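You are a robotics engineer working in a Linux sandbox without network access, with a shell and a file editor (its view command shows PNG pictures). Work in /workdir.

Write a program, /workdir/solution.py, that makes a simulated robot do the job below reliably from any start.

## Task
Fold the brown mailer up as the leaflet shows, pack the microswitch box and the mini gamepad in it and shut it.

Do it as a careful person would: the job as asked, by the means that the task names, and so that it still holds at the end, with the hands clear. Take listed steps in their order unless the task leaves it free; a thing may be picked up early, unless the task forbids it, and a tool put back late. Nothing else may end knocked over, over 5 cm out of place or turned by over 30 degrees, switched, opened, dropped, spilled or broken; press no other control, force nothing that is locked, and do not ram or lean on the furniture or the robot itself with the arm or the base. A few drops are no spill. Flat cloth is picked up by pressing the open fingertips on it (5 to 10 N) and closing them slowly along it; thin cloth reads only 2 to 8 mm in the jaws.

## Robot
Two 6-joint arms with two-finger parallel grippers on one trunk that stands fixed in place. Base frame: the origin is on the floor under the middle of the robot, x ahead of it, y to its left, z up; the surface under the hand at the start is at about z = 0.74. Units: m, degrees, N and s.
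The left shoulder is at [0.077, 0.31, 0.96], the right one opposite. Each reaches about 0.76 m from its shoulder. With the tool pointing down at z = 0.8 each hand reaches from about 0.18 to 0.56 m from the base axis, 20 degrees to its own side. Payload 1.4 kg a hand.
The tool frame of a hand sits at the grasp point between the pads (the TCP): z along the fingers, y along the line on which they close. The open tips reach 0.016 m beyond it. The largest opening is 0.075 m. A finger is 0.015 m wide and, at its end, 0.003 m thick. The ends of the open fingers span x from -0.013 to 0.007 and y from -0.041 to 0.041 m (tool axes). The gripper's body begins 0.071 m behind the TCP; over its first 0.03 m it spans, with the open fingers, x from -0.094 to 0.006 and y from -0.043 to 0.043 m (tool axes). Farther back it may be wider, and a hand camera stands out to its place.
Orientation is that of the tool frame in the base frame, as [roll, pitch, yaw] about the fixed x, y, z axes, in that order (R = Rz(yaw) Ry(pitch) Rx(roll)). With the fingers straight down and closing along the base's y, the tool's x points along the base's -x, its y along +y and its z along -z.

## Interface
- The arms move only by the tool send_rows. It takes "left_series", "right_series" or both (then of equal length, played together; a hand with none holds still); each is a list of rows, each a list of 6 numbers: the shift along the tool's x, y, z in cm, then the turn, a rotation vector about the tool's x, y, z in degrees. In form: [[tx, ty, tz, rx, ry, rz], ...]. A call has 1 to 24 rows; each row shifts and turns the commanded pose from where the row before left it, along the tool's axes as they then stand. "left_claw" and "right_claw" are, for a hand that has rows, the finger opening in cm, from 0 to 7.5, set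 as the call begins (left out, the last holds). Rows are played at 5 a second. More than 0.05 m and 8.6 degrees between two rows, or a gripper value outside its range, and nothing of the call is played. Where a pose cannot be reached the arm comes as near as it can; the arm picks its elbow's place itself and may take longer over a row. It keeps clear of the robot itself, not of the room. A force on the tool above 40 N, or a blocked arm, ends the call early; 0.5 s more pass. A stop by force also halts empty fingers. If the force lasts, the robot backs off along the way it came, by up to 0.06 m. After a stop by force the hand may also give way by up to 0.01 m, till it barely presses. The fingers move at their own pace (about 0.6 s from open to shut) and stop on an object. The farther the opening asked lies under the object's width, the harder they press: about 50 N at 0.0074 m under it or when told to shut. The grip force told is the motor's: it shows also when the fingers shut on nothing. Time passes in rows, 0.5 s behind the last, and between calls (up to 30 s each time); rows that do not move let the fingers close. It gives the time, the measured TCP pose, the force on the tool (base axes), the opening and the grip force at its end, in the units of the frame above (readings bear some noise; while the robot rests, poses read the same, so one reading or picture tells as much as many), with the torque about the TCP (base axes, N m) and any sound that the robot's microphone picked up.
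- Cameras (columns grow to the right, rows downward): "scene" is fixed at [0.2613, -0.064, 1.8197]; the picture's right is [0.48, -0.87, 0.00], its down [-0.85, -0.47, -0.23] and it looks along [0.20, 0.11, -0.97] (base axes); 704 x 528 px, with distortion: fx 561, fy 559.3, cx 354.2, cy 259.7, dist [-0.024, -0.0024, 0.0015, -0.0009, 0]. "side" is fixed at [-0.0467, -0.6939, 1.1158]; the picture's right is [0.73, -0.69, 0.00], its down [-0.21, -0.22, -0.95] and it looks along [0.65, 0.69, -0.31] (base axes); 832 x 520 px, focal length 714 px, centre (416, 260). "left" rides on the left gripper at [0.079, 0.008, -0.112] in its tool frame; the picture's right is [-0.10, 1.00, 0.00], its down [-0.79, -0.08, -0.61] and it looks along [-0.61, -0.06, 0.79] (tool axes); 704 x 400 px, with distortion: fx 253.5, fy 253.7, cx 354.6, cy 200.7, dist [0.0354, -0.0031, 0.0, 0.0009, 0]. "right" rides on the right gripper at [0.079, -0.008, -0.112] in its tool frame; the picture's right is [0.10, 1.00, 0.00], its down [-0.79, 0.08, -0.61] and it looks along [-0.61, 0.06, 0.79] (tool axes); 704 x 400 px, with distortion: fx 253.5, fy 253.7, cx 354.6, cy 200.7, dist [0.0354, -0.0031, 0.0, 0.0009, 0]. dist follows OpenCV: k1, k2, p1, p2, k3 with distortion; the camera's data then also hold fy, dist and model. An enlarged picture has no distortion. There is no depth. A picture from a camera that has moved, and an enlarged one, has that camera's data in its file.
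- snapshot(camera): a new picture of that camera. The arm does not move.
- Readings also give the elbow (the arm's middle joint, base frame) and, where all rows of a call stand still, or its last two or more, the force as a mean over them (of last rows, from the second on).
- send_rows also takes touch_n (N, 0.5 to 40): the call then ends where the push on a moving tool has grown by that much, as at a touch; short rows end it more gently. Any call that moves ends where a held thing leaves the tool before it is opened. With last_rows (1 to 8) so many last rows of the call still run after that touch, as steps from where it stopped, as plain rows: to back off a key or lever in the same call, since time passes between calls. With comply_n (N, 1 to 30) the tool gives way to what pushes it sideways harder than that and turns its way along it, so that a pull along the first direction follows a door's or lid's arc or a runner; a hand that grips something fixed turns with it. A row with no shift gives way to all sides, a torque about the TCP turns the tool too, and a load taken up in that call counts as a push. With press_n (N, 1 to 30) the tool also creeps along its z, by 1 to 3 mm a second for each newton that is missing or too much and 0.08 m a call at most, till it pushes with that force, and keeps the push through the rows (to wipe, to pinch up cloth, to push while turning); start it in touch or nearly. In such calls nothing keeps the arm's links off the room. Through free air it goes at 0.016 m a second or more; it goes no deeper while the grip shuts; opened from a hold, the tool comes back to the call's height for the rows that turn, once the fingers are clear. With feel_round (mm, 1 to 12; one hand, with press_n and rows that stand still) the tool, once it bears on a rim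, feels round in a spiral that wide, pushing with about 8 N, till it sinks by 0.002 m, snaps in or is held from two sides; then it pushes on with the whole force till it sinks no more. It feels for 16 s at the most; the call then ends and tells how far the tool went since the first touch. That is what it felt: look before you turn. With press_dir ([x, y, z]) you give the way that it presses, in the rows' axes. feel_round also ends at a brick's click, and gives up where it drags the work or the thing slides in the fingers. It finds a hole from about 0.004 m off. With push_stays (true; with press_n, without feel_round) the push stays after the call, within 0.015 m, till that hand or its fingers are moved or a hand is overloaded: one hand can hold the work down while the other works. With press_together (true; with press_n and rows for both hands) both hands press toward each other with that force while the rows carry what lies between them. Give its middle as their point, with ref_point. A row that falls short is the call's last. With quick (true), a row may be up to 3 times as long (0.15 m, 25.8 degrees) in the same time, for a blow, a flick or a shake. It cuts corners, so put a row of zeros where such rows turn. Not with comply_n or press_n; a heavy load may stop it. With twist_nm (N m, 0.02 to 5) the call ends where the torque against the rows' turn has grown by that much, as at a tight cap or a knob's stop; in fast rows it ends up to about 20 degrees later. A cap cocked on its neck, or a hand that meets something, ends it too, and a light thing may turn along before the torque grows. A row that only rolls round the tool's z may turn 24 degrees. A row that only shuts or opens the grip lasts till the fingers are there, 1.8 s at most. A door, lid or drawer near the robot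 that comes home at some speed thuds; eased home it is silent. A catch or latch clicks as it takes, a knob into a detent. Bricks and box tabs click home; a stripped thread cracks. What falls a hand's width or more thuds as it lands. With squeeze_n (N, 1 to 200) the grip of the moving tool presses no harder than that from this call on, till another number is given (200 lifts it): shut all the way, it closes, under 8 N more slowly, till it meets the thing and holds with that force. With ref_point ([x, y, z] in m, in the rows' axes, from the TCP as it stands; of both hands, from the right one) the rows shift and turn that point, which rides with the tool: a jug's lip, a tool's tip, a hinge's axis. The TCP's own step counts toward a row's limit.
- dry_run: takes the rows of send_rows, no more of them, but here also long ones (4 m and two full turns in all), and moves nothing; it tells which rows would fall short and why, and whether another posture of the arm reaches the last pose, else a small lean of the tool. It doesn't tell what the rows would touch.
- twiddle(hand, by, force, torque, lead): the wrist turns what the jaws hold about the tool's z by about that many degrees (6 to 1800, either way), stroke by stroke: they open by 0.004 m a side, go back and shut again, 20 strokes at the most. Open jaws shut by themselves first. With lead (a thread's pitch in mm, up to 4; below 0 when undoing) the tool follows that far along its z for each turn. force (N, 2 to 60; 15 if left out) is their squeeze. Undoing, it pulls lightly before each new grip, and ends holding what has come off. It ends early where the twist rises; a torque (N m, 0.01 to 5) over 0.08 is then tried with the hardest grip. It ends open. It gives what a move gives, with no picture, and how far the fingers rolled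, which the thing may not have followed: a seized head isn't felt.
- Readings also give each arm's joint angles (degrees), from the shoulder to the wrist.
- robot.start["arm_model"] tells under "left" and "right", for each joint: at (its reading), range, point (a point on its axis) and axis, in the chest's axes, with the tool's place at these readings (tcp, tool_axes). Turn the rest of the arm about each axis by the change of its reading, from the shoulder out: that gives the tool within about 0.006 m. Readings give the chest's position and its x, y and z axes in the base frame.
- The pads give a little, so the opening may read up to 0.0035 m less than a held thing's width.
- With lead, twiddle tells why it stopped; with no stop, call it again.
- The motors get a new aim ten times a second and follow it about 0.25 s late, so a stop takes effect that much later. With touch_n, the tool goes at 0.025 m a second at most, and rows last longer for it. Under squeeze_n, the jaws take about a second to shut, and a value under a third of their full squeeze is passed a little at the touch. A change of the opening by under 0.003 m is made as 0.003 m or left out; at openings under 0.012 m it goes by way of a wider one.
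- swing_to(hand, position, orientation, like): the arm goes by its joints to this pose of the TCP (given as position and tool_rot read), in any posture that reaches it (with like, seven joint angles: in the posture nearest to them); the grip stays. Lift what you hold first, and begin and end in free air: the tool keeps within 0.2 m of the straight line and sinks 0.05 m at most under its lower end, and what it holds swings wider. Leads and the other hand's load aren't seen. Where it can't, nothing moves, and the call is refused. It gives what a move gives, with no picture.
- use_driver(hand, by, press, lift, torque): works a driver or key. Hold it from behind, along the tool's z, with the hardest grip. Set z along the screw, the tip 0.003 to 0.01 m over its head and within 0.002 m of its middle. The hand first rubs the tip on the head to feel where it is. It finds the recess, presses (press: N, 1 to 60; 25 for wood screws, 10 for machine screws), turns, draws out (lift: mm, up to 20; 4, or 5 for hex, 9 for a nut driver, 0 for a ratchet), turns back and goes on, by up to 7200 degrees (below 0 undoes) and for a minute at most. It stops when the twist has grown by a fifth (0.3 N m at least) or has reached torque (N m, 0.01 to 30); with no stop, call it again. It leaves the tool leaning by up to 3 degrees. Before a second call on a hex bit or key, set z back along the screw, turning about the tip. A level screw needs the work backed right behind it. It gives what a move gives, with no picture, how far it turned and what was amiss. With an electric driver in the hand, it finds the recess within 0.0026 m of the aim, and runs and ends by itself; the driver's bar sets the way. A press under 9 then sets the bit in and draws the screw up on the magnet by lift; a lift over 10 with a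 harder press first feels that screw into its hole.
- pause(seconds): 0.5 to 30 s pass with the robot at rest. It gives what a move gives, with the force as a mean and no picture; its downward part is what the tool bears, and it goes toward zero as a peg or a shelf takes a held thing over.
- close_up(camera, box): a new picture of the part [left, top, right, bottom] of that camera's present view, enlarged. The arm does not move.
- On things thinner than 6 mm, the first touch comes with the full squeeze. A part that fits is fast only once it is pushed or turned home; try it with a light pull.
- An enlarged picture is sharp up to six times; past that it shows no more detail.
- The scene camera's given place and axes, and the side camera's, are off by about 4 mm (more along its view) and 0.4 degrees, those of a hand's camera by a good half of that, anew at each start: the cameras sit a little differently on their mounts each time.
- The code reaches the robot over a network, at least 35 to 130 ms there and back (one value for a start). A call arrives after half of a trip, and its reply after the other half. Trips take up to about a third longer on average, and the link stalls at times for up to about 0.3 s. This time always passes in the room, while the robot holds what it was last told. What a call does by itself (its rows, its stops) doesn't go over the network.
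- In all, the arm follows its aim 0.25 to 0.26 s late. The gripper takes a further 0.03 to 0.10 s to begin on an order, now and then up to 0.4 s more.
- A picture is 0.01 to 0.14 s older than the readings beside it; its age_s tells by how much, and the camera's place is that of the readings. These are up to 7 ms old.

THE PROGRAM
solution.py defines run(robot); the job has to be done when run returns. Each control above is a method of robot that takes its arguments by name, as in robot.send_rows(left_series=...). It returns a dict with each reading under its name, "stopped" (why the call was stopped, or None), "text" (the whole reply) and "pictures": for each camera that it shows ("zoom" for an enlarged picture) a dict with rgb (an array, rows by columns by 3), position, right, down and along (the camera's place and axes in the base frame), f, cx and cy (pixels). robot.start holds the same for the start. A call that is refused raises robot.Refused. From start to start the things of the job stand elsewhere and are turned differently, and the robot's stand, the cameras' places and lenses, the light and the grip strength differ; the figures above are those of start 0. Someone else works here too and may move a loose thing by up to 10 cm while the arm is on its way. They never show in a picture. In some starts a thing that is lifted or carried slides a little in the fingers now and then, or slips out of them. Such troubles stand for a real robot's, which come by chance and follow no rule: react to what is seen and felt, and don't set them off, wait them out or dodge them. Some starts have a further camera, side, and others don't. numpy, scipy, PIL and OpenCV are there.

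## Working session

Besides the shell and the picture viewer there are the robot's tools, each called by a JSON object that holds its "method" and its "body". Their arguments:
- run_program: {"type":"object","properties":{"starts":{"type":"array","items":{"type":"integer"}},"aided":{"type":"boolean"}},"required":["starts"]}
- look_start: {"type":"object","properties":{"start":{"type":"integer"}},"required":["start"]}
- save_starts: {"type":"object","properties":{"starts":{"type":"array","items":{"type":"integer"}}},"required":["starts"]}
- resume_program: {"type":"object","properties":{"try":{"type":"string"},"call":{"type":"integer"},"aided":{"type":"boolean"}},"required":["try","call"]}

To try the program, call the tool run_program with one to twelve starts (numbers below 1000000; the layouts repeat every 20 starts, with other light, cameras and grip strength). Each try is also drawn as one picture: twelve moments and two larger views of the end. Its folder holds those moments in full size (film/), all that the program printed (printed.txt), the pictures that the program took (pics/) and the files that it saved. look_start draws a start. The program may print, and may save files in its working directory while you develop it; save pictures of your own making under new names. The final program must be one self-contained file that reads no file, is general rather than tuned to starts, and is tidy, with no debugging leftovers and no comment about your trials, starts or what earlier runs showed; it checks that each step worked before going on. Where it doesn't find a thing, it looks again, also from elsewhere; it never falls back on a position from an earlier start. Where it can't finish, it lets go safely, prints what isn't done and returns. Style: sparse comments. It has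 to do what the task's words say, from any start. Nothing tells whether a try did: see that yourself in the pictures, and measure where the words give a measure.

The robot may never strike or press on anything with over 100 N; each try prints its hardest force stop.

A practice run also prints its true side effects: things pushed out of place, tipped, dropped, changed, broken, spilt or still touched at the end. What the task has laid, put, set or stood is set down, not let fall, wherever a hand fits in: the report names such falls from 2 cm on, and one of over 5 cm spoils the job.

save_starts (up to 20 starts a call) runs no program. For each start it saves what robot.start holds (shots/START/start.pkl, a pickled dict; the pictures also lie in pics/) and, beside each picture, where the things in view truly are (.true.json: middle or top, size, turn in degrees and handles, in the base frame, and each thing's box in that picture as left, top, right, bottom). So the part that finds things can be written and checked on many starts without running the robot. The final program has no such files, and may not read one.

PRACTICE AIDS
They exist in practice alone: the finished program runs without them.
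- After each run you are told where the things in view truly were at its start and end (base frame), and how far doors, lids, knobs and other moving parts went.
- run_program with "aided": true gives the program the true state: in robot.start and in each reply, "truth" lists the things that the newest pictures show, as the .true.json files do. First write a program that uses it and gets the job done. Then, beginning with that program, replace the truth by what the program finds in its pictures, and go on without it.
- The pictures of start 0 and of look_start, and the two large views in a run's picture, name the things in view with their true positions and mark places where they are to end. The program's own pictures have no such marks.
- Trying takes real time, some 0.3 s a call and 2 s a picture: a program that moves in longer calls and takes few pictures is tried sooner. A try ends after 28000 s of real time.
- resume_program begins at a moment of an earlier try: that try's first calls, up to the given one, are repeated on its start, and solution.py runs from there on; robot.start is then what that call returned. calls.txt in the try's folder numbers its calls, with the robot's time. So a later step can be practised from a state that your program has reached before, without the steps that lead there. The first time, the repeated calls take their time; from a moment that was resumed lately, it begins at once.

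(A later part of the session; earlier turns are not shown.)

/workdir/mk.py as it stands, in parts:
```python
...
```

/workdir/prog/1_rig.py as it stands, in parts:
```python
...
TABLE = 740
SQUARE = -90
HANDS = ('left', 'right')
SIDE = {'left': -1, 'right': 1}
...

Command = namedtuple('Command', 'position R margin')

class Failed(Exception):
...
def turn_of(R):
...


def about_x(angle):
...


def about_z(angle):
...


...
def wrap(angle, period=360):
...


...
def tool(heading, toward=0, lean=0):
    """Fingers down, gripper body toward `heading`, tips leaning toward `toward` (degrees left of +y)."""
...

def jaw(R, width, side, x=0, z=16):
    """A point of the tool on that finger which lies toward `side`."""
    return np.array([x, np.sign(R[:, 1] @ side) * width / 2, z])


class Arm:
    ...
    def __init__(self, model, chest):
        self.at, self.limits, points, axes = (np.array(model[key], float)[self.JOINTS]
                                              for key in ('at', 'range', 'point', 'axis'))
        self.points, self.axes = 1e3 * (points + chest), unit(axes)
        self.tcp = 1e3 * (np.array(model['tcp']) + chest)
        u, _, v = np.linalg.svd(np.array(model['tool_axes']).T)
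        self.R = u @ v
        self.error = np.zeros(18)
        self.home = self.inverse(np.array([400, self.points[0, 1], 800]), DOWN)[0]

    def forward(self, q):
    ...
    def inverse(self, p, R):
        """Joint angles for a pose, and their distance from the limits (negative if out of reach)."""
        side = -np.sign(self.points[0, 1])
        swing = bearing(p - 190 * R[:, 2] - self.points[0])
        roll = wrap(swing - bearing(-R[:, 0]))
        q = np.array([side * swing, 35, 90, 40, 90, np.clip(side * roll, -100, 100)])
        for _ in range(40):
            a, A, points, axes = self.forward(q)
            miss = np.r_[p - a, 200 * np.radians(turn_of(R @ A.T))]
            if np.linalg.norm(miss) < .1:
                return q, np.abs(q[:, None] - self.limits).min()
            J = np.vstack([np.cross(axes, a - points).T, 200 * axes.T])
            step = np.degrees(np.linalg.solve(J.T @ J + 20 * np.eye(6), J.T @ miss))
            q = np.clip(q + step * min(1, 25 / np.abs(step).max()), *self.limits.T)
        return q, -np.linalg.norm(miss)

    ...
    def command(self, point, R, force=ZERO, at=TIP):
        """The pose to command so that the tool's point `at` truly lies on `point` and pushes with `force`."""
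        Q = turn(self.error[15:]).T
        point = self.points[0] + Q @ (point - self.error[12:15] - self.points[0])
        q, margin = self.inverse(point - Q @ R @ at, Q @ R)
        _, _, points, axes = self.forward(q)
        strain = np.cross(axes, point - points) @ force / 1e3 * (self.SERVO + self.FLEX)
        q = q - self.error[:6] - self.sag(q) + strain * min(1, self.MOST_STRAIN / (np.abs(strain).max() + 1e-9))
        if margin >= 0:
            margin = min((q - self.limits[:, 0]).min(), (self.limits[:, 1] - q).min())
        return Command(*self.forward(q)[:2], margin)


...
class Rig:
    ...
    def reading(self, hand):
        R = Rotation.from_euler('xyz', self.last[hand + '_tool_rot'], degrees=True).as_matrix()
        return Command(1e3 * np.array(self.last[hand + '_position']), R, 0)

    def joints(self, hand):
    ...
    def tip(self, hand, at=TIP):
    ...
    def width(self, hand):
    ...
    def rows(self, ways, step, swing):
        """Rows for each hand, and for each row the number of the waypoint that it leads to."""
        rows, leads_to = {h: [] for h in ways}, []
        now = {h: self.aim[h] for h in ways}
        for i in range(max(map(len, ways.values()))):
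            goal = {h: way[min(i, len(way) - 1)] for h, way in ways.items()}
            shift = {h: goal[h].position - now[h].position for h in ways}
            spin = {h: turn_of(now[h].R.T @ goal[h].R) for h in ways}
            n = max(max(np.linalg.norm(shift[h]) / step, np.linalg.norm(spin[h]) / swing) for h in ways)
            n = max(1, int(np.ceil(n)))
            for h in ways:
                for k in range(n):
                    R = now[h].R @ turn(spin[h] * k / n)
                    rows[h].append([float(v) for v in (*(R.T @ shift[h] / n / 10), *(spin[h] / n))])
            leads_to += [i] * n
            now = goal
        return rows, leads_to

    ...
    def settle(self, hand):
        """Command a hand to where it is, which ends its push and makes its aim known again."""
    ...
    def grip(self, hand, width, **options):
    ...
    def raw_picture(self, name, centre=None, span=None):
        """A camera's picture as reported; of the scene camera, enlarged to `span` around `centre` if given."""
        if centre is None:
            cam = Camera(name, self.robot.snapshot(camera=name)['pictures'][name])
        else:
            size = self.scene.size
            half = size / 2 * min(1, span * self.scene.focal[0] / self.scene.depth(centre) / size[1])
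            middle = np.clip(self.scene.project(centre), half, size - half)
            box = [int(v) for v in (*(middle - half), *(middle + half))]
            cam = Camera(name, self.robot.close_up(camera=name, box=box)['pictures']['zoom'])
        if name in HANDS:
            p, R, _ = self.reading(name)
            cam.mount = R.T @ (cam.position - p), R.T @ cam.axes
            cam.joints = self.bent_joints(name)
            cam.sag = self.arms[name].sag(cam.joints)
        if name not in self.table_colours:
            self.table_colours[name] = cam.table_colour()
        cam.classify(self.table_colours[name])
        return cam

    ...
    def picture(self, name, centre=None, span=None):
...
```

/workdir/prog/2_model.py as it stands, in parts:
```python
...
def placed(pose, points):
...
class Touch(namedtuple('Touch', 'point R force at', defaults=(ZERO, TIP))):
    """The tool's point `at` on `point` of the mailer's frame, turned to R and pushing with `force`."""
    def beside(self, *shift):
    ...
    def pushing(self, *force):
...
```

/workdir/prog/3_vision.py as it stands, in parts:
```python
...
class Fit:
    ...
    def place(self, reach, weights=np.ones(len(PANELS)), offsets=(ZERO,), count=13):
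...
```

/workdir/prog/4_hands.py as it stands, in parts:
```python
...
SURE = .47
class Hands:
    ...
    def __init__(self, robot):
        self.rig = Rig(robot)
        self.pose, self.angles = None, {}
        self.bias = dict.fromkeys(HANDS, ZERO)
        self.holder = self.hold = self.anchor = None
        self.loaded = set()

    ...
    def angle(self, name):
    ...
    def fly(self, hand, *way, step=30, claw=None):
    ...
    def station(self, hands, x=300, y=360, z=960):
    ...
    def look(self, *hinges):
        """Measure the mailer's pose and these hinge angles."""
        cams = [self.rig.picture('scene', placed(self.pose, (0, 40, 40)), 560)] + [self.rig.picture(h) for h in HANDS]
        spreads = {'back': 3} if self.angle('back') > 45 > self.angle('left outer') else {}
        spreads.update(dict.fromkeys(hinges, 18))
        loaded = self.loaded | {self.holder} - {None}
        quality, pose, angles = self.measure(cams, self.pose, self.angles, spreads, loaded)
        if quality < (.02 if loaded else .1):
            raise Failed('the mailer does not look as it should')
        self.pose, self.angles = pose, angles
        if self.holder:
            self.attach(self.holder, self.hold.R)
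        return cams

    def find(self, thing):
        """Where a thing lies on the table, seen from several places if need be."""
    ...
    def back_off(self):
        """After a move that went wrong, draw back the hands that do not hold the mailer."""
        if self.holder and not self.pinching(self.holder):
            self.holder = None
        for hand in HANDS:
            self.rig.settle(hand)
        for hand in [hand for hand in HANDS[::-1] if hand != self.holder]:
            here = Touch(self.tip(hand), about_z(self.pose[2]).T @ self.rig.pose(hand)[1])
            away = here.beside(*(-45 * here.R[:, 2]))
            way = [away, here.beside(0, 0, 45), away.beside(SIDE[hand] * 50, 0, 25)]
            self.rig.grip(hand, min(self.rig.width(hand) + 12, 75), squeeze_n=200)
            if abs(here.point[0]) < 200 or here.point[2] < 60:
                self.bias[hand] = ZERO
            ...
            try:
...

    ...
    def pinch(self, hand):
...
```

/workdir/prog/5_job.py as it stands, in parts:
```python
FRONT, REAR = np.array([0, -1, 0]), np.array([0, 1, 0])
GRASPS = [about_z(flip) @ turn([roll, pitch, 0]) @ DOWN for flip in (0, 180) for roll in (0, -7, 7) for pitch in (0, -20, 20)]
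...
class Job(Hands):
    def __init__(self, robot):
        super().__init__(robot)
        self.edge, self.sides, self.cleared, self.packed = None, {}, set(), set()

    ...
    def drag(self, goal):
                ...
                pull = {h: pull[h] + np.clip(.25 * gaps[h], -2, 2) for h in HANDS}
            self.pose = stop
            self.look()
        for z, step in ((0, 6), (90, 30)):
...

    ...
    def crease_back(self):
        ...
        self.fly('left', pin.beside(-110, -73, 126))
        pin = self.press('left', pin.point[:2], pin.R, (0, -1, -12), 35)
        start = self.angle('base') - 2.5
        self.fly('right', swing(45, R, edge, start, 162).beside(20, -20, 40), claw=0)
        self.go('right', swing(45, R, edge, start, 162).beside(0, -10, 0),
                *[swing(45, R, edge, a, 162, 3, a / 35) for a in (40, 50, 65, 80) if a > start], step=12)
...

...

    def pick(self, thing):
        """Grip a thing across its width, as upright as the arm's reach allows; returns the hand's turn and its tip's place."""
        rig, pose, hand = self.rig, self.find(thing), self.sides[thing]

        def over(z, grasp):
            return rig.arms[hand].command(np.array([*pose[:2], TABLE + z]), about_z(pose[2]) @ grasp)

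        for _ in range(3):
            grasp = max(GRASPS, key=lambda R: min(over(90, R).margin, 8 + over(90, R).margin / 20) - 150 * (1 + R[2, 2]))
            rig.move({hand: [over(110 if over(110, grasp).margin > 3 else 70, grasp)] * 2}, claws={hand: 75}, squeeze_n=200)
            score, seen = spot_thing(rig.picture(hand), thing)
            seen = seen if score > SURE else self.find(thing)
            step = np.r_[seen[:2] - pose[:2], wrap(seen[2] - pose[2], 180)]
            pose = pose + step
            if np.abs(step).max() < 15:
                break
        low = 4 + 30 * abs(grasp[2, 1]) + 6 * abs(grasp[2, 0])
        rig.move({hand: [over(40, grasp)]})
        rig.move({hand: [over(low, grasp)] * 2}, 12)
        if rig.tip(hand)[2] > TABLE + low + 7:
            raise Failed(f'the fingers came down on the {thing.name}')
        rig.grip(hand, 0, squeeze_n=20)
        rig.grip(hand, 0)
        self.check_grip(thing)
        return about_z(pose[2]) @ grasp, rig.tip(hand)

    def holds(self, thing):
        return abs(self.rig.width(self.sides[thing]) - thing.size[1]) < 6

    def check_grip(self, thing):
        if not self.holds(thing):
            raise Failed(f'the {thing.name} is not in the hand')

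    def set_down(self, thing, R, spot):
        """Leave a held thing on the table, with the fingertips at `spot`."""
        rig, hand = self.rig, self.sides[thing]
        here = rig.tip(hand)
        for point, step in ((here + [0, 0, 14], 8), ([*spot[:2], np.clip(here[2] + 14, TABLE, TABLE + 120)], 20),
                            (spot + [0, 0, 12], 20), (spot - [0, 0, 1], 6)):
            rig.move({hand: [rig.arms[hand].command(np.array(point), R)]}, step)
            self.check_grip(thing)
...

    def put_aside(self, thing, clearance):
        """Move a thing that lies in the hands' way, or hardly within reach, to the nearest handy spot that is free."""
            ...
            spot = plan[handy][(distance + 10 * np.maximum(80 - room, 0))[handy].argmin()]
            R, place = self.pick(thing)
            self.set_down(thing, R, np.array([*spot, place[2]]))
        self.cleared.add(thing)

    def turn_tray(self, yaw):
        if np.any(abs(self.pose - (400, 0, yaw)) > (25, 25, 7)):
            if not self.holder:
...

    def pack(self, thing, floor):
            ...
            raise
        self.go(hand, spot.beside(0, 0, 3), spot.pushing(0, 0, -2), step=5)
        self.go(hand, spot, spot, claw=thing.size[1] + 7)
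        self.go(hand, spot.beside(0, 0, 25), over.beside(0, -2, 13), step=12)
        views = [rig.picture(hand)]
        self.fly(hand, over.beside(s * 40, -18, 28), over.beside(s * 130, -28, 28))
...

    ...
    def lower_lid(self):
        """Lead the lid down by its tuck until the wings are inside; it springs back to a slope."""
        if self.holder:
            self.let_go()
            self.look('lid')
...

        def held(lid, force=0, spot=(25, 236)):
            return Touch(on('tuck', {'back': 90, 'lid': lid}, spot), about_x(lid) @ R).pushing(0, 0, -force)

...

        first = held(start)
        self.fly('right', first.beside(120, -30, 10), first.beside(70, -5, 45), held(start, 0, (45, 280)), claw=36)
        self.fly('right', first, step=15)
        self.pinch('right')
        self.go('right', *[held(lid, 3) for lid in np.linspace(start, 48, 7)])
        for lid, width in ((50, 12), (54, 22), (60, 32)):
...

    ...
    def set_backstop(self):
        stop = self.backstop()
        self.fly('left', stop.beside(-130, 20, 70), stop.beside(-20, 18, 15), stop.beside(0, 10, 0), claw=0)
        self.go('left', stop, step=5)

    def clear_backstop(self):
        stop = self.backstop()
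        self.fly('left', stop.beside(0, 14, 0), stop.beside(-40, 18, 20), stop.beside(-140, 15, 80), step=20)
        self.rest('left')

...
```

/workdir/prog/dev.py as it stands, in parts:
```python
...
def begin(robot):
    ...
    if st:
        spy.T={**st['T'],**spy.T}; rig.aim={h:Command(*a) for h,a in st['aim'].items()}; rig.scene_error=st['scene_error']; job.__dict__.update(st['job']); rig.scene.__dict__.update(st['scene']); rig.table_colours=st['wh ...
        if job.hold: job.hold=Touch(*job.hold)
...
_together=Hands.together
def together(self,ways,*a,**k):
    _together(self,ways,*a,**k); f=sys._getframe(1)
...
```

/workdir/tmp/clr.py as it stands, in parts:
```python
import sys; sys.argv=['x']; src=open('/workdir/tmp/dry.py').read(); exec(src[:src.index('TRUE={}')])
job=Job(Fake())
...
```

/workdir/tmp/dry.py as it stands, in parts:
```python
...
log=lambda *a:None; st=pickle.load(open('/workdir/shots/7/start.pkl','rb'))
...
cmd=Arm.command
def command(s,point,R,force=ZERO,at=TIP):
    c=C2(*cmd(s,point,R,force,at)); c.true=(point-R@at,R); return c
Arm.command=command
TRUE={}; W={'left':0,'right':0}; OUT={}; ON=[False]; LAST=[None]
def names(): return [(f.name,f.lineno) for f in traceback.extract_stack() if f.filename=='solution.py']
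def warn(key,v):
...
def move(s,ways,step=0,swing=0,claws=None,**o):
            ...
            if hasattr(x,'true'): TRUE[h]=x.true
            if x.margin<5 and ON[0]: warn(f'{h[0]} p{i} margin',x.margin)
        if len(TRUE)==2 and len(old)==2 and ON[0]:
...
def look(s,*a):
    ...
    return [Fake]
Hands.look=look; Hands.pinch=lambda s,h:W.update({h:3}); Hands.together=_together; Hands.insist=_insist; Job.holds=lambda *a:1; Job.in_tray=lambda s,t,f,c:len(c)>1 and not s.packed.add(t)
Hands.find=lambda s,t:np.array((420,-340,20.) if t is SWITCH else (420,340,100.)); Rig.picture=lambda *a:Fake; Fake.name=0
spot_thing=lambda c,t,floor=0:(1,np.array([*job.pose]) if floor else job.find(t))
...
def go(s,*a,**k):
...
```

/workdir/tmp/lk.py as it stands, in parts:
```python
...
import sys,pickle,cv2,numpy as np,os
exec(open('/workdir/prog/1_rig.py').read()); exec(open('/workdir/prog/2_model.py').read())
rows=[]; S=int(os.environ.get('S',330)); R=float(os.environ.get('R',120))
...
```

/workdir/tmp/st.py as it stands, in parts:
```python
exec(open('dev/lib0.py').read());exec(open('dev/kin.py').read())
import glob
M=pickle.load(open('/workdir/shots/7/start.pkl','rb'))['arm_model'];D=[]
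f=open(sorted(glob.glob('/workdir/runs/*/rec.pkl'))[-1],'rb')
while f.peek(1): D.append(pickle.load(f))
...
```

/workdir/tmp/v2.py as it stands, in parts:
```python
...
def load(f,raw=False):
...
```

```bash
cd /workdir && awk '/ROLL_SIDES|RAISE_WALLS/{exit} {print}' runs/093_start61/log.txt | cut -c1-200 | head -120
```

```text
calib 11 11 [428.8  42.5 -81.8] [0.3 1.8 1.7 2.1 2.6 0.9 1.2 1.  2.5 1.5 1.9]
shift [-2.6  0.1  0.1]
  see 22 prepare (428 42 -82) q0.29 e(0 0 0) 
== 43 put_aside t44  |431 42 -82
== 61 put_aside t66 
== 61 PREPARE t66 
edge 280.0 
   slip [-1.3 -1.   0.7] [ 5.8 -7.5 -0.6]
   tips [ 1.9 -3.7 -0. ] [ 0.1 -0.3  0. ] [[-3.5, 6.2, 9.2], [0.1, 1.4, 5.7]]
   tips [ 1.3  1.8 -0. ] [-0.3 -0.4  0. ] [[0.4, 1.8, 6.2], [3.0, 3.3, 5.9]]
  see 70 drag (420 7 -86) q0.20 e(1 0 0) 
   slip [ 1.6 -2.4  1.9] [  5.7 -21.7  -2.1]
  see 76 drag (420 7 -86) q0.31 e(1 0 0) 
== 77 drag t84  |422 7 -86
  tip_base r(36 -118 70)e(-1 0 2)F(-7 4 -2)w30 
  press l(-18 100 12)e(2 -1 -4)F(0 -1 -2)w0 
  press l(-18 100 4)e(3 2 -6)F(0 -1 -9)w0 
  press l(-21 98 10)e(-1 -1 -1)F(0 -4 -15)w0 
  lift_edge r(36 -118 10)e(2 -1 0)F(2 -1 -2)w30 
  lift_edge r(36 -118 0)e(-1 2 0)F(0 0 -5)w30 
  lift_edge r(36 -108 0)e(0 1 -1)F(4 2 1)w30 
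  lift_edge r(36 -78 95)e(-8 3 4)F(-2 7 -2)w30 base=31 front=7 |425 4 -85
  see 88 lift_edge (423 4 -85) base=32 q0.19 e(1 -1 0) base/31
  lift_edge r(36 -99 55)e(-5 14 0)F(3 -3 1)w30 base=10 front=1
  tip_base r(38 -117 61)e(-1 1 3)F(3 -1 3)w0 
  tip_base r(38 -118 17)e(1 0 -1)F(0 0 -1)w0 
  tip_base r(38 10 156)e(-1 -7 4)F(-3 9 -1)w0 base=76 front=4
  tip_base r(38 -121 93)e(-1 -2 4)F(1 -1 0)w0 base=33 front=1
  tip_base l(-171 58 140)e(2 -2 0)F(-2 -9 0)w0 
  see 99 tip_base (423 4 -85) base=33 q0.30 e(0 1 0) base/32
== 99 tip_base t128 
   slip [-6.1 -3.8  3.4] [ 3.3 -6.8  0.8]
   tips [-9.9 -1.1 -0. ] [-8.6 -1.7 -0. ] [[0.1, 0.6, 5.3], [6.0, 1.0, 4.7]]
   tips [ 2.  -0.3 -0. ] [ 0.8 -1.5  0. ] [[3.4, -0.7, 8.4], [5.2, 0.8, 6.8]]
  see 106 drag (378 2 -84) q0.08 e(-4 -1 0) 
   slip [-6.8 -5.9  3.7] [ 1.5 -7.3  0.4]
   tips [-7.6 -0.9 -0. ] [-7.2 -0.3 -0. ] [[6.6, -1.5, 4.6], [5.8, 0.7, 9.4]]
   tips [ 5.3 -0.6  0. ] [ 2.6 -0.5 -0. ] [[-1.0, 1.5, 7.8], [5.7, 1.9, 6.2]]
VIS! 111 drag (335 0 -82) q-0.06 e(-16 -1 0) 
MISHAP the mailer does not look as it should [('counted', 1785), ('drag', 1051), ('look', 903)]
  back_off r(119 58 47)e(1 0 1)F(1 -2 2)w12 back=24 base=0 LBE=-2 RBE=-2 |355 1 -82
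  back_off r(169 58 72)e(0 0 2)F(1 -4 1)w12 
  back_off l(-127 59 50)e(0 -2 4)F(-1 0 5)w12  |356 4 -83
  back_off l(-177 59 75)e(-1 -3 2)F(-3 -3 1)w12 
  see 130 insist (353 5 -83) base=-1 q0.15 e(0 1 0) base/0
== 130 drag t158 
  crease_back l(-150 170 130)e(3 3 -2)F(2 10 1)w12 
  press l(-40 243 12)e(3 -1 -6)F(-4 -11 1)w0 back=7 base=17 |361 6 -91
  press l(-40 243 4)e(5 5 -4)F(0 -5 -9)w0 back=0 base=24 LBE=0
  press l(-45 238 8)e(-1 0 0)F(2 8 -14)w0 
  crease_back r(65 -130 31)e(-4 1 -1)F(2 -1 0)w0 
   >> right hand out of reach, approached as far as the arm can: row 1 (row 1: the arm would meet the robot's body; short by 0.011 m and 0.0 degrees)
MISHAP an arm was stopped on its way [('counted', 1785), ('crease_back', 1103), ('go', 845)]
  back_off r(81 -143 59)e(1 -1 -1)F(3 0 4)w12 
  back_off r(131 -143 84)e(0 -1 0)F(3 -2 5)w12 
  back_off l(-72 234 42)e(-1 0 5)F(-2 -4 0)w12 
  back_off l(-122 234 67)e(-1 -1 6)F(-1 -1 -1)w12 
  see 155 insist (359 6 -91) base=25 q0.27 e(1 0 0) base/24
   slip [-4.1 -7.8  2.8] [ 3.3 -5.3 -0.9]
   tips [-13.7   1.   -0. ] [ 0.4  2.2 -0. ] [[-0.8, 0.5, 7.7], [2.3, -2.0, 6.6]]
   tips [-9.1  1.2 -0. ] [ 0.8  2.4 -0. ] [[3.5, -0.5, 7.8], [-5.9, -6.9, 8.1]]
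   tips [-4.5  1.2 -0. ] [ 1.2  1.7 -0. ] [[8.4, -1.0, 5.1], [-1.4, -5.3, 7.1]]
   tips [-0.4  0.1 -0. ] [ 1.5  0.4 -0. ] [[3.4, 0.2, 5.1], [3.1, -1.7, 7.9]]
  see 164 drag (347 3 -86) q0.07 e(1 0 0) 
   slip [ -4.5 -18.8   3.6] [ 2.5 -6.9 -0.4]
   tips [-8.9 -1.5  0. ] [-0.4 -0.4 -0. ] [[6.1, 0.7, 4.7], [4.2, -1.2, 7.0]]
   tips [-6.1 -1.2 -0. ] [-0.4 -0.4  0. ] [[6.6, 0.8, 6.5], [2.1, -1.8, 7.4]]
   tips [-0.7 -0.7 -0. ] [ 0.3 -0.4  0. ] [[3.8, 2.7, 8.5], [-1.9, -2.6, 5.6]]
  see 170 drag (342 0 -83) q0.06 e(1 0 0) 
   slip [ -5.2 -19.    3.9] [ 1.9 -6.5 -1.1]
  see 176 drag (342 1 -83) base=24 q0.26 e(1 0 0) base/24
== 176 drag t215 RBE=0 |344 1 -84
  crease_back l(-150 170 130)e(1 1 -4)F(1 9 1)w0 
  press l(-40 243 12)e(0 0 -5)F(0 0 -2)w0 
  press l(-40 243 4)e(3 1 -6)F(-1 -4 -8)w0 
  press l(-43 242 10)e(-2 0 -1)F(-1 -9 -11)w0 
  crease_back r(65 -119 100)e(2 4 1)F(-3 1 -1)w0 
  crease_back r(45 23 160)e(-3 -5 2)F(-3 8 0)w0 back=-8 base=81 front=3 lid=7
  crease_back r(45 110 65)e(2 -20 -12)F(0 1 -3)w0 back=-4 base=139 lid=4
  crease_back r(45 122 53)e(1 -19 -15)F(-2 8 -6)w0 back=-12 base=150 front=-2 lid=12 RBE=-3
  crease_back r(105 -37 156)e(1 -4 -1)F(1 -2 0)w0 back=0 base=80 lid=0 RBE=0
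  crease_back l(-243 22 180)e(1 -1 -1)F(0 -4 0)w0 
  see 192 crease_back (343 -1 -83) base=80 q0.31 e(2 0 0) base/80
== 192 crease_back*2 t259 
  stand_walls l(-40 21 174)e(2 -2 -2)F(2 2 -2)w45 
  stand_walls l(-40 30 127)e(2 -1 -1)F(-2 -1 -2)w45 
  stand_walls l(-40 -52 26)e(3 7 -3)F(2 1 -9)w2 back=70 base=0 front=90 |335 2 -85
  stand_walls l(-43 -58 28)e(0 1 0)F(-2 -1 -10)w2 front=92
  see 200 stand_walls (333 1 -85) back=72 q0.24 e(1 -1 0) back/70
== 200 stand_walls t272 
  raise_walls l(-37 -50 28)e(0 0 -1)F(1 3 -13)w2 front=90 |420 -1 -90
  see 205 raise_walls (418 -2 -90) back=70 q0.26 e(1 -1 0) back/70
```

```bash
cd /workdir && awk '/tip_base t|tip_base\*/{exit} {print}' runs/093_start72/log.txt | cut -c1-200 | head -90
```

```text
calib 11 11 [489.8 125.2 -89.6] [0.8 2.3 3.9 1.5 3.4 1.6 1.3 1.7 3.  1.2 3. ]
shift [-1.3  1.   0. ]
  see 22 prepare (490 125 -90) q0.29 e(0 0 0) 
== 43 put_aside t43  |491 124 -90
== 63 put_aside t67 
== 63 PREPARE t67 
edge 280.0 
   slip [-0.5 -4.8  2.7] [ 5.7 -7.   0.8]
   tips [-5.2 -3.2 -0. ] [-3.5 -3.1 -0. ] [[3.5, 2.4, 6.3], [3.8, 4.0, 3.8]]
   tips [-0.2  1.8 -0. ] [-0.1  1.5  0. ] [[-3.2, 4.3, 7.9], [4.8, 2.8, 6.8]]
  see 72 drag (462 84 -90) q0.16 e(0 1 0) 
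   slip [ 5.  -5.   2.9] [10.9 -7.   0.5]
   tips [-3.1 -6.2  0. ] [-2.4 -5.4  0. ] [[1.1, 3.2, 6.2], [3.6, 5.4, 2.9]]
   tips [-0.  -0.2 -0. ] [-0.7  0.4  0. ] [[2.8, 2.3, 6.7], [1.4, 4.9, 3.5]]
  see 77 drag (443 48 -87) q0.16 e(-1 0 0) 
   slip [ 9.6 -7.4  3.1] [ 15.9 -19.9  -2.1]
   tips [-1.8 -4.4  0. ] [-12.1  -4.4   0. ] [[-2.2, 6.4, 7.7], [6.0, 5.0, 1.6]]
   tips [1.8 1.6 0. ] [-10.9  -2.2   0. ] [[0.7, 3.1, 7.0], [5.0, 4.6, 4.3]]
   tips [1.5 1.  0. ] [-4.5 -0.3  0. ] [[2.2, 1.4, 6.6], [6.0, 2.5, 3.2]]
   tips [1.8 1.2 0. ] [-1.6  0.8  0. ] [[1.9, 1.9, 7.2], [4.0, 2.5, 4.5]]
  see 84 drag (434 25 -79) q0.17 e(-1 0 0) 
   slip [ 13.2 -11.7   2.9] [ 13.2 -63.4  -2.9]
  see 90 drag (434 24 -79) q0.31 e(-1 -1 0) 
   slip [-1.  -1.4  2.3] [ 5.2 -8.8 -0.2]
   tips [ 0.1 -2.4 -0. ] [-5.   1.8  0. ] [[-0.1, 3.5, 6.7], [5.4, 1.3, 2.3]]
   tips [ 0.4 -2.2 -0. ] [-1.4  2.5  0. ] [[-1.7, 5.0, 7.2], [4.2, 0.6, 4.1]]
   tips [ 1.3  3.2 -0. ] [-1.3  2.3  0. ] [[5.6, -0.8, 6.2], [5.4, -0.1, 4.0]]
  see 98 drag (430 13 -80) q0.15 e(-1 0 0) 
   slip [-0.8 -1.6  3. ] [  0.2 -44.8  -3.1]
  see 104 drag (430 12 -80) q0.31 e(0 0 0) 
   slip [-3.8 -1.4  4. ] [ 2.2 -9.9 -1.2]
   tips [ 1.1  1.8 -0. ] [-4.3  2.3  0. ] [[2.7, -4.9, 5.5], [6.3, 0.0, 3.4]]
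   tips [ 1.   1.5 -0. ] [-3.9  2.8  0. ] [[0.2, -3.8, 7.7], [2.7, -2.3, 4.5]]
   tips [ 0.7  0.7 -0. ] [-3.7  1.8  0. ] [[-1.4, -3.5, 6.6], [7.3, -0.5, 5.6]]
   tips [ 0.9 -0.  -0. ] [-1.9  1.   0. ] [[-1.1, -4.6, 7.7], [3.0, -4.7, 6.5]]
  see 113 drag (422 9 -84) q0.16 e(-1 1 0) 
   slip [-3.7 -0.2  4.5] [  1.5 -28.6  -3.2]
  see 119 drag (422 8 -84) q0.31 e(0 0 0) 
== 120 drag*3 t134  |424 7 -84
  tip_base r(36 -118 70)e(1 1 -2)F(-4 3 0)w30 
  press l(-18 100 12)e(0 -4 -4)F(-4 -10 2)w0 
  press l(-18 100 4)e(1 -1 -7)F(1 1 -9)w0 
  press l(-19 101 11)e(-2 0 -1)F(1 -1 -15)w0 
  lift_edge r(36 -118 10)e(2 -1 -2)F(1 0 -2)w30 
  lift_edge r(36 -118 0)e(0 4 0)F(-1 2 -4)w30 
  lift_edge r(36 -108 0)e(0 3 0)F(-1 8 -1)w31 
  lift_edge r(36 -80 95)e(-7 0 1)F(-9 12 0)w31 base=33 front=7 |427 5 -83
  see 131 lift_edge (424 5 -83) base=34 q0.07 e(-1 -1 0) base/33
  lift_edge r(36 -101 55)e(-4 16 0)F(0 -2 0)w30 base=10 front=1
  tip_base r(38 -117 61)e(0 -1 2)F(4 -6 2)w0 
  tip_base r(38 -118 17)e(-1 0 -2)F(-2 5 -3)w0 
  tip_base r(38 10 156)e(-1 -6 5)F(-3 11 1)w0 base=76 front=6
  tip_base r(38 -121 93)e(0 -2 1)F(4 -5 1)w0 base=33 front=1
  tip_base l(-169 61 141)e(0 -4 4)F(-3 -4 1)w0 
  see 142 tip_base (425 5 -83) base=33 q0.29 e(-1 0 -1) base/32
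```

```bash
cd /workdir && cp -r prog tmp/prog_093 && python3 - <<'E'
import re
def sub(f,a,b,n=1):
    s=open(f).read(); assert s.count(a)>=1,(f,a); assert n==0 or s.count(a)==n,(f,a,s.count(a)); open(f,'w').write(s.replace(a,b))
R='prog/1_rig.py'; J='prog/5_job.py'; H='prog/4_hands.py'
sub(R,"Command = namedtuple('Command', 'position R margin')","Command = namedtuple('Command', 'position R roll margin')")
sub(R,'''def jaw(R,''','''def spin_between(start, end):
    """The turn from one command to the next; the long way round where the wrist has to roll that way."""
    spin = turn_of(start.R.T @ end.R)
    return spin * (1 - 360 / np.linalg.norm(spin)) if spin[2] * (end.roll - start.roll) < -90 * 90 else spin


def jaw(R,''')
sub(R,'''        self.error = np.zeros(18)
        self.home''','''        self.side = -np.sign(self.points[0, 1])
        self.error = np.zeros(18)
        self.home''')
sub(R,'''        side = -np.sign(self.points[0, 1])
        swing = bearing''','''        swing = bearing''')
sub(R,"q = np.array([side * swing, 35, 90, 40, 90, np.clip(side * roll, -100, 100)])","q = np.array([self.side * swing, 35, 90, 40, 90, np.clip(self.side * roll, -100, 100)])")
sub(R,"return Command(*self.forward(q)[:2], margin)","return Command(*self.forward(q)[:2], self.side * q[5], margin)")
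sub(R,"return Command(1e3 * np.array(self.last[hand + '_position']), R, 0)","return Command(1e3 * np.array(self.last[hand + '_position']), R, SIDE[hand] * self.joints(hand)[5], 0)")
sub(R,"spin = {h: turn_of(now[h].R.T @ goal[h].R) for h in ways}","spin = {h: spin_between(now[h], goal[h]) for h in ways}")
sub(R,"p, R, _ = self.reading(name)","p, R = self.reading(name)[:2]")
# drag / crease_back
sub(J,'''            self.pose = stop
            self.look()''','''            self.pose = stop
            self.look(*raised)''')
sub(J,'''(0, -1, -12), 35)
        start =''','''(0, -1, -12), 35)
        if self.angle('base') < 15:
            self.look('base')
        start =''')
# lid
sub(J,"spot), about_x(lid) @ R).pushing(0, 0, -force)","spot), about_x(max(lid, 6)) @ R).pushing(0, 0, -force)")
sub(J,"first.beside(120, -30, 10), first.beside(70, -5, 45), held(start, 0, (45, 280)), claw=36)","first.beside(135, -30, 12), held(start, 0, (115, 250)), claw=36)")
sub(J,'''        self.fly('right', first, step=15)
        self.pinch('right')
        self.go('right', *[held(lid, 3)''','''        self.fly('right', held(start, 0, (60, 250)), first, step=15)
        self.pinch('right')
        self.go('right', *[held(lid, 3)''')
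s=open(J).read()
a=s.index("    def pick(self, thing):"); b=s.index("    def put_aside(self")
s=s[:a]+'''    def pick(self, thing):
        """Grip a thing across its width, as upright as the arm's reach allows, looking at it again on the way down."""
        rig, pose, hand = self.rig, self.find(thing), self.sides[thing]

        def over(z, grasp):
            return rig.arms[hand].command(np.array([*pose[:2], TABLE + z]), about_z(pose[2]) @ grasp)

        def ease(grasp):
            command = over(90, grasp)
            return min(command.margin, 8) - abs(command.roll) / 50 - 150 * (1 + grasp[2, 2])

        sure = 0
        for _ in range(7):
            if not sure:
                grasp = max(GRASPS, key=ease)
            height = 45 if sure else 110 if over(110, grasp).margin > 3 else 70
            rig.move({hand: [over(height, grasp)] * 2}, claws={hand: 75}, squeeze_n=200)
            score, seen = spot_thing(rig.picture(hand), thing)
            log('   pick',height,'%.2f'%score,seen-pose)
            if score < (.25 if np.linalg.norm(seen[:2] - pose[:2]) < 10 else SURE):
                seen, sure = self.find(thing), -1
            step = np.r_[seen[:2] - pose[:2], wrap(seen[2] - pose[2], 180)]
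            pose, sure = pose + step, sure + 1 if np.abs(step).max() < 15 else 0
            if sure == 2:
                break
        low = 4 + 30 * abs(grasp[2, 1]) + 6 * abs(grasp[2, 0])
        rig.move({hand: [over(35, grasp)] + [over(low, grasp)] * 2}, 12)
        if rig.tip(hand)[2] > TABLE + low + 7:
            raise Failed(f'the fingers came down on the {thing.name}')
        rig.grip(hand, 0, squeeze_n=20)
        rig.grip(hand, 0)
        self.load = Load(thing, hand, about_z(pose[2]) @ grasp, rig.tip(hand))
        self.check_grip()
        return self.load

    def carrying(self):
        return self.load and abs(self.rig.width(self.load.hand) - self.load.thing.size[1]) < 6

    def check_grip(self):
        if not self.carrying():
            raise Failed(f'the {self.load.thing.name} is not in the hand')

    def set_down(self, spot):
        """Leave the load on the table, with the fingertips at `spot`."""
        rig, (_, hand, R, _) = self.rig, self.load
        here = rig.tip(hand)
        for point, step in ((here + [0, 0, 14], 8), ([*spot[:2], np.clip(here[2] + 14, TABLE, TABLE + 120)], 20),
                            (spot + [0, 0, 12], 20), (spot - [0, 0, 1], 6)):
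            rig.move({hand: [rig.arms[hand].command(np.array(point), R)]}, step)
            self.check_grip()
        rig.grip(hand, 75, squeeze_n=200)
        self.load = None
        rig.move({hand: [rig.arms[hand].command(spot + [0, 0, 70], R)]})
        self.station([hand])

    def put_back(self):
        """Return the load to where it was taken from, or failing that lower it onto whatever lies below."""
        rig, hand = self.rig, self.load.hand
        try:
            rig.settle(hand)
            here = self.here(hand)
            if abs(here.point[0]) < 200:
                self.fly(hand, *[here._replace(point=point) for point in
                                 ((*here.point[:2], 110), (SIDE[hand] * 224, -10, 175))], step=20)
            self.set_down(self.load.place)
        except Failed:
            rig.settle(hand)
            with suppress(Failed):
                here = self.here(hand)
                self.together({hand: [here._replace(point=(*here.point[:2], 4))]}, touch_n=10)

    def back_off(self):
        if self.carrying():
            self.put_back()
        self.load = None
        super().back_off()

'''+s[b:]
open(J,'w').write(s)
sub(J,'''            R, place = self.pick(thing)
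            self.set_down(thing, R, np.array([*spot, place[2]]))''','''            self.set_down(np.array([*spot, self.pick(thing).place[2]]))''')
a=s=open(J).read(); a=s.index("        R, place = self.pick(thing)\n        spot ="); b=s.index("        self.go(hand, spot.beside(0, 0, 3)")
s=s[:a]+'''        _, _, R, place = self.pick(thing)
        spot = Touch((s * 4, 1, floor + place[2] - TABLE), tool(s * 90, 0, 4))
        over = Touch((s * 4, -1, 72), spot.R)
        lifts = [rig.arms[hand].command(place + [0, 0, z], R) for z in (30, 60, 90, 120, 150, 175)]
        rig.move({hand: lifts[:1]}, 10)
        self.check_grip()
        rig.move({hand: [lift for lift in lifts if lift.margin > 2][-1:]}, 20)
        self.fly(hand, over.beside(s * 220, -8, 108))
        self.look()
        for way in ([over.beside(s * 120, -18, 103)], [over.beside(s * 30, -18, 38), over.beside(0, -1, 8)]):
            self.check_grip()
            self.fly(hand, *way)
        self.check_grip()
        self.go(hand, over, step=12, trim=.7)
        self.go(hand, spot.beside(0, 0, 14), step=10)
'''+s[b:]
open(J,'w').write(s)
sub(J,'''claw=thing.size[1] + 7)
''','''claw=thing.size[1] + 7)
        self.load = None
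''')
sub(J,"        self.edge, self.sides, self.cleared, self.packed = None, {}, set(), set()","        self.edge = self.load = None\n        self.sides, self.cleared, self.packed = {}, set(), set()")
sub(J,"FRONT, REAR = np","Load = namedtuple('Load', 'thing hand R place')\nFRONT, REAR = np")
sub(H,'''    def together(self''','''    def here(self, hand):
        return Touch(self.tip(hand), about_z(self.pose[2]).T @ self.rig.pose(hand)[1])

    def together(self''')
sub(H,"here = Touch(self.tip(hand), about_z(self.pose[2]).T @ self.rig.pose(hand)[1])\n            away","here = self.here(hand)\n            away")
sub('prog/dev.py',"rig.aim={h:Command(*a) for h,a in st['aim'].items()}","rig.aim={h:Command(*a) if len(a)==4 else Command(*a[:2],rig.reading(h).roll,a[2]) for h,a in st['aim'].items()}")
sub('tmp/dry.py',"Job.holds=lambda *a:1","Job.carrying=lambda *a:1")
E
python3 mk.py aided && time python3 tmp/dry.py from=pack_both
```

```text
carry_out:1704/fold_wing:1491/fold_flap:1183/held_by:1179/hold_front:1167 arms finger-finger 10
carry_out:1704/fold_wing:1491/fold_flap:1183/held_by:1179/hold_front:1171 arms finger-finger 4
carry_out:1704/fold_wing:1491/fold_flap:1183/held_by:1179/hold_front:1173/let_go:899 arms finger-finger 4
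carry_out:1704/fold_wing:1491/fold_flap:1183/held_by:1179/hold_front:1173/let_go:900/grip:315 arms finger-finger 8
carry_out:1704/fold_wing:1491/fold_flap:1183/held_by:1179/hold_front:1173/let_go:901 arms finger-finger 14
carry_out:1704/lower_lid:1514 r motor chest 2
carry_out:1704/tuck_in:1690/crease_tuck:1579 r p0 finger-tuck -1
carry_out:1704/tuck_in:1690/crease_tuck:1579 r p0 body-tuck 5
carry_out:1704/tuck_in:1690/crease_tuck:1579 r p1 finger-tuck -1
carry_out:1704/tuck_in:1692/shut:1606 CMD arms body-finger 23
carry_out:1704/tuck_in:1692/shut:1611 r p0 finger-lid -0
carry_out:1704/tuck_in:1692/shut:1611 r p0 finger-tuck -1
carry_out:1704/tuck_in:1692/shut:1611 r p0 body-lid 7
carry_out:1704/tuck_in:1692/shut:1611 r p0 body-tuck 6
carry_out:1704/tuck_in:1692/shut:1611 r p1 finger-lid 1
carry_out:1704/tuck_in:1692/shut:1611 r p1 finger-tuck -1
carry_out:1704/tuck_in:1694/press_lid:1619 r p0 finger-lid -1
real	0m9.590s
user	0m9.656s
sys	0m0.108s
```

```bash
cd /workdir && python3 - <<'E'
def sub(f,a,b,n=1):
    s=open(f).read(); assert s.count(a)>=1,(f,a); assert n==0 or s.count(a)==n,(f,a,s.count(a)); open(f,'w').write(s.replace(a,b))
R='prog/1_rig.py'; J='prog/5_job.py'; H='prog/4_hands.py'
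s=open(J).read()
a=s.index("        sure = 0\n"); b=s.index("        low = 4 + 30")
s=s[:a]+'''        def still_there(height):
            rig.move({hand: [over(height, grasp)] * 2}, claws={hand: 75}, squeeze_n=200)
            score, seen = spot_thing(rig.picture(hand), thing)
            log('   pick',height,'%.2f'%score,seen-pose)
            if score < (.25 if np.linalg.norm(seen[:2] - pose[:2]) < 10 else SURE):
                seen = self.find(thing)
            step = np.r_[seen[:2] - pose[:2], wrap(seen[2] - pose[2], 180)]
            pose[:] += step
            return np.abs(step).max() < 15

        for _ in range(4):
            grasp = max(GRASPS, key=ease)
            if still_there(110 if over(110, grasp).margin > 3 else 70) and still_there(45):
                break
'''+s[b:]
open(J,'w').write(s)
sub(J,"        self.edge = self.load = None\n        self.sides, self.cleared, self.packed = {}, set(), set()","        self.edge, self.sides, self.cleared, self.packed = None, {}, set(), set()")
sub(H,"self.holder = self.hold = self.anchor = None","self.holder = self.hold = self.anchor = self.load = None")
sub(H,"""        cams = [self.rig.picture('scene', placed(self.pose, (0, 40, 40)), 560)] + [self.rig.picture(h) for h in HANDS]
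""","""        cams = [self.rig.picture('scene', placed(self.pose, (0, 40, 40)), 560)]
        cams += [self.rig.picture(h) for h in HANDS if not (self.load and self.load.hand == h)]
""")
sub(J,"abs(self.pose - (400, 0, yaw)) > (25, 25, 7)","abs(self.pose - (405, 0, yaw)) > (18, 25, 7)")
sub(J,'''springs back to a slope."""
''','''springs back to a slope."""
        self.turn_tray(SQUARE)
''')
sub('tmp/dry.py',"c.true=(point-R@at,R); return c","c.true=(point-R@at,R); c.args=(point,R,force,at); return c")
sub('tmp/dry.py',"            if x.margin<5 and ON[0]:","""            if 'audit' in O and ON[0] and hasattr(x,'args') and x.margin<22:
                A=s.arms[h]; ms=[]
                for E in ERRS:
                    A.error=E[h]
                    for d in ((-10,0,0),(12,0,0),(0,12,0),(0,-12,0)): ms.append(cmd(A,x.args[0]+d,*x.args[1:]).margin)
                A.error=np.zeros(18)
                if min(ms)<3: warn(f'{h[0]} p{i} AUDIT nominal {x.margin:.0f} bad {np.mean(np.array(ms)<0):.2f} q{A.inverse(*x[:2])[0].round()}',min(ms))
            if x.margin<5 and ON[0]:""")
sub('tmp/dry.py',"TRUE={};","import glob\nERRS=[pickle.load(open(sorted(glob.glob(d+'/ck_*.pkl'))[0],'rb'))['err'] for d in glob.glob('/workdir/runs/093*')+glob.glob('/workdir/runs/089*')]\nTRUE={};")
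E
python3 mk.py aided && (python3 tmp/dry.py audit=1 edge=290 > tmp/au1.txt & python3 tmp/dry.py audit=1 edge=130 to=raise_walls > tmp/au2.txt; wait); grep -h AUDIT tmp/au1.txt; echo; grep -h AUDIT tmp/au2.txt
```

```text
carry_out:1705/tip_base:1089/lay_square:1638/drag:1064 l p0 AUDIT nominal 13 bad 0.00 q[ 23.  53.  59.  75.  74. -17.] 2
carry_out:1705/tip_base:1089/lay_square:1638/drag:1064 r p0 AUDIT nominal 13 bad 0.00 q[ 23.  53.  59.  75.  74. -17.] 2
carry_out:1705/tuck_in:1690/bend_tuck:1555/set_backstop:1533 l p0 AUDIT nominal 11 bad 0.01 q[  9.  53.  59.  77.  42. -78.] -1
carry_out:1705/tuck_in:1690/bend_tuck:1561/leave_tuck:1565/clear_backstop:1538 l p2 AUDIT nominal 9 bad 0.03 q[  7.  52.  60.  79.  42. -79.] -2
carry_out:1705/tuck_in:1691/crease_tuck:1573/set_backstop:1533 l p0 AUDIT nominal 11 bad 0.01 q[  9.  53.  59.  77.  42. -78.] -1
carry_out:1705/tuck_in:1691/crease_tuck:1581/leave_tuck:1565/clear_backstop:1538 l p2 AUDIT nominal 9 bad 0.03 q[  7.  52.  60.  79.  42. -79.] -2
carry_out:1705/tuck_in:1693/shut:1604/set_backstop:1533 l p0 AUDIT nominal 11 bad 0.01 q[  9.  53.  59.  77.  42. -78.] -1
carry_out:1705/tuck_in:1693/shut:1613/leave_tuck:1565/clear_backstop:1538 l p2 AUDIT nominal 9 bad 0.03 q[  7.  52.  60.  79.  42. -79.] -2
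```

```bash
cd /workdir && sed -i 's/stop.beside(-130, 20, 70)/stop.beside(-130, 10, 45)/; s/stop.beside(-140, 15, 80)/stop.beside(-140, 10, 45)/' prog/5_job.py && python3 mk.py aided && python3 tmp/dry.py audit=1 from=close | grep -v 'finger-tuck\|finger-lid\|body-'
```

```text
carry_out:1705/lower_lid:1515 r motor chest 2
```

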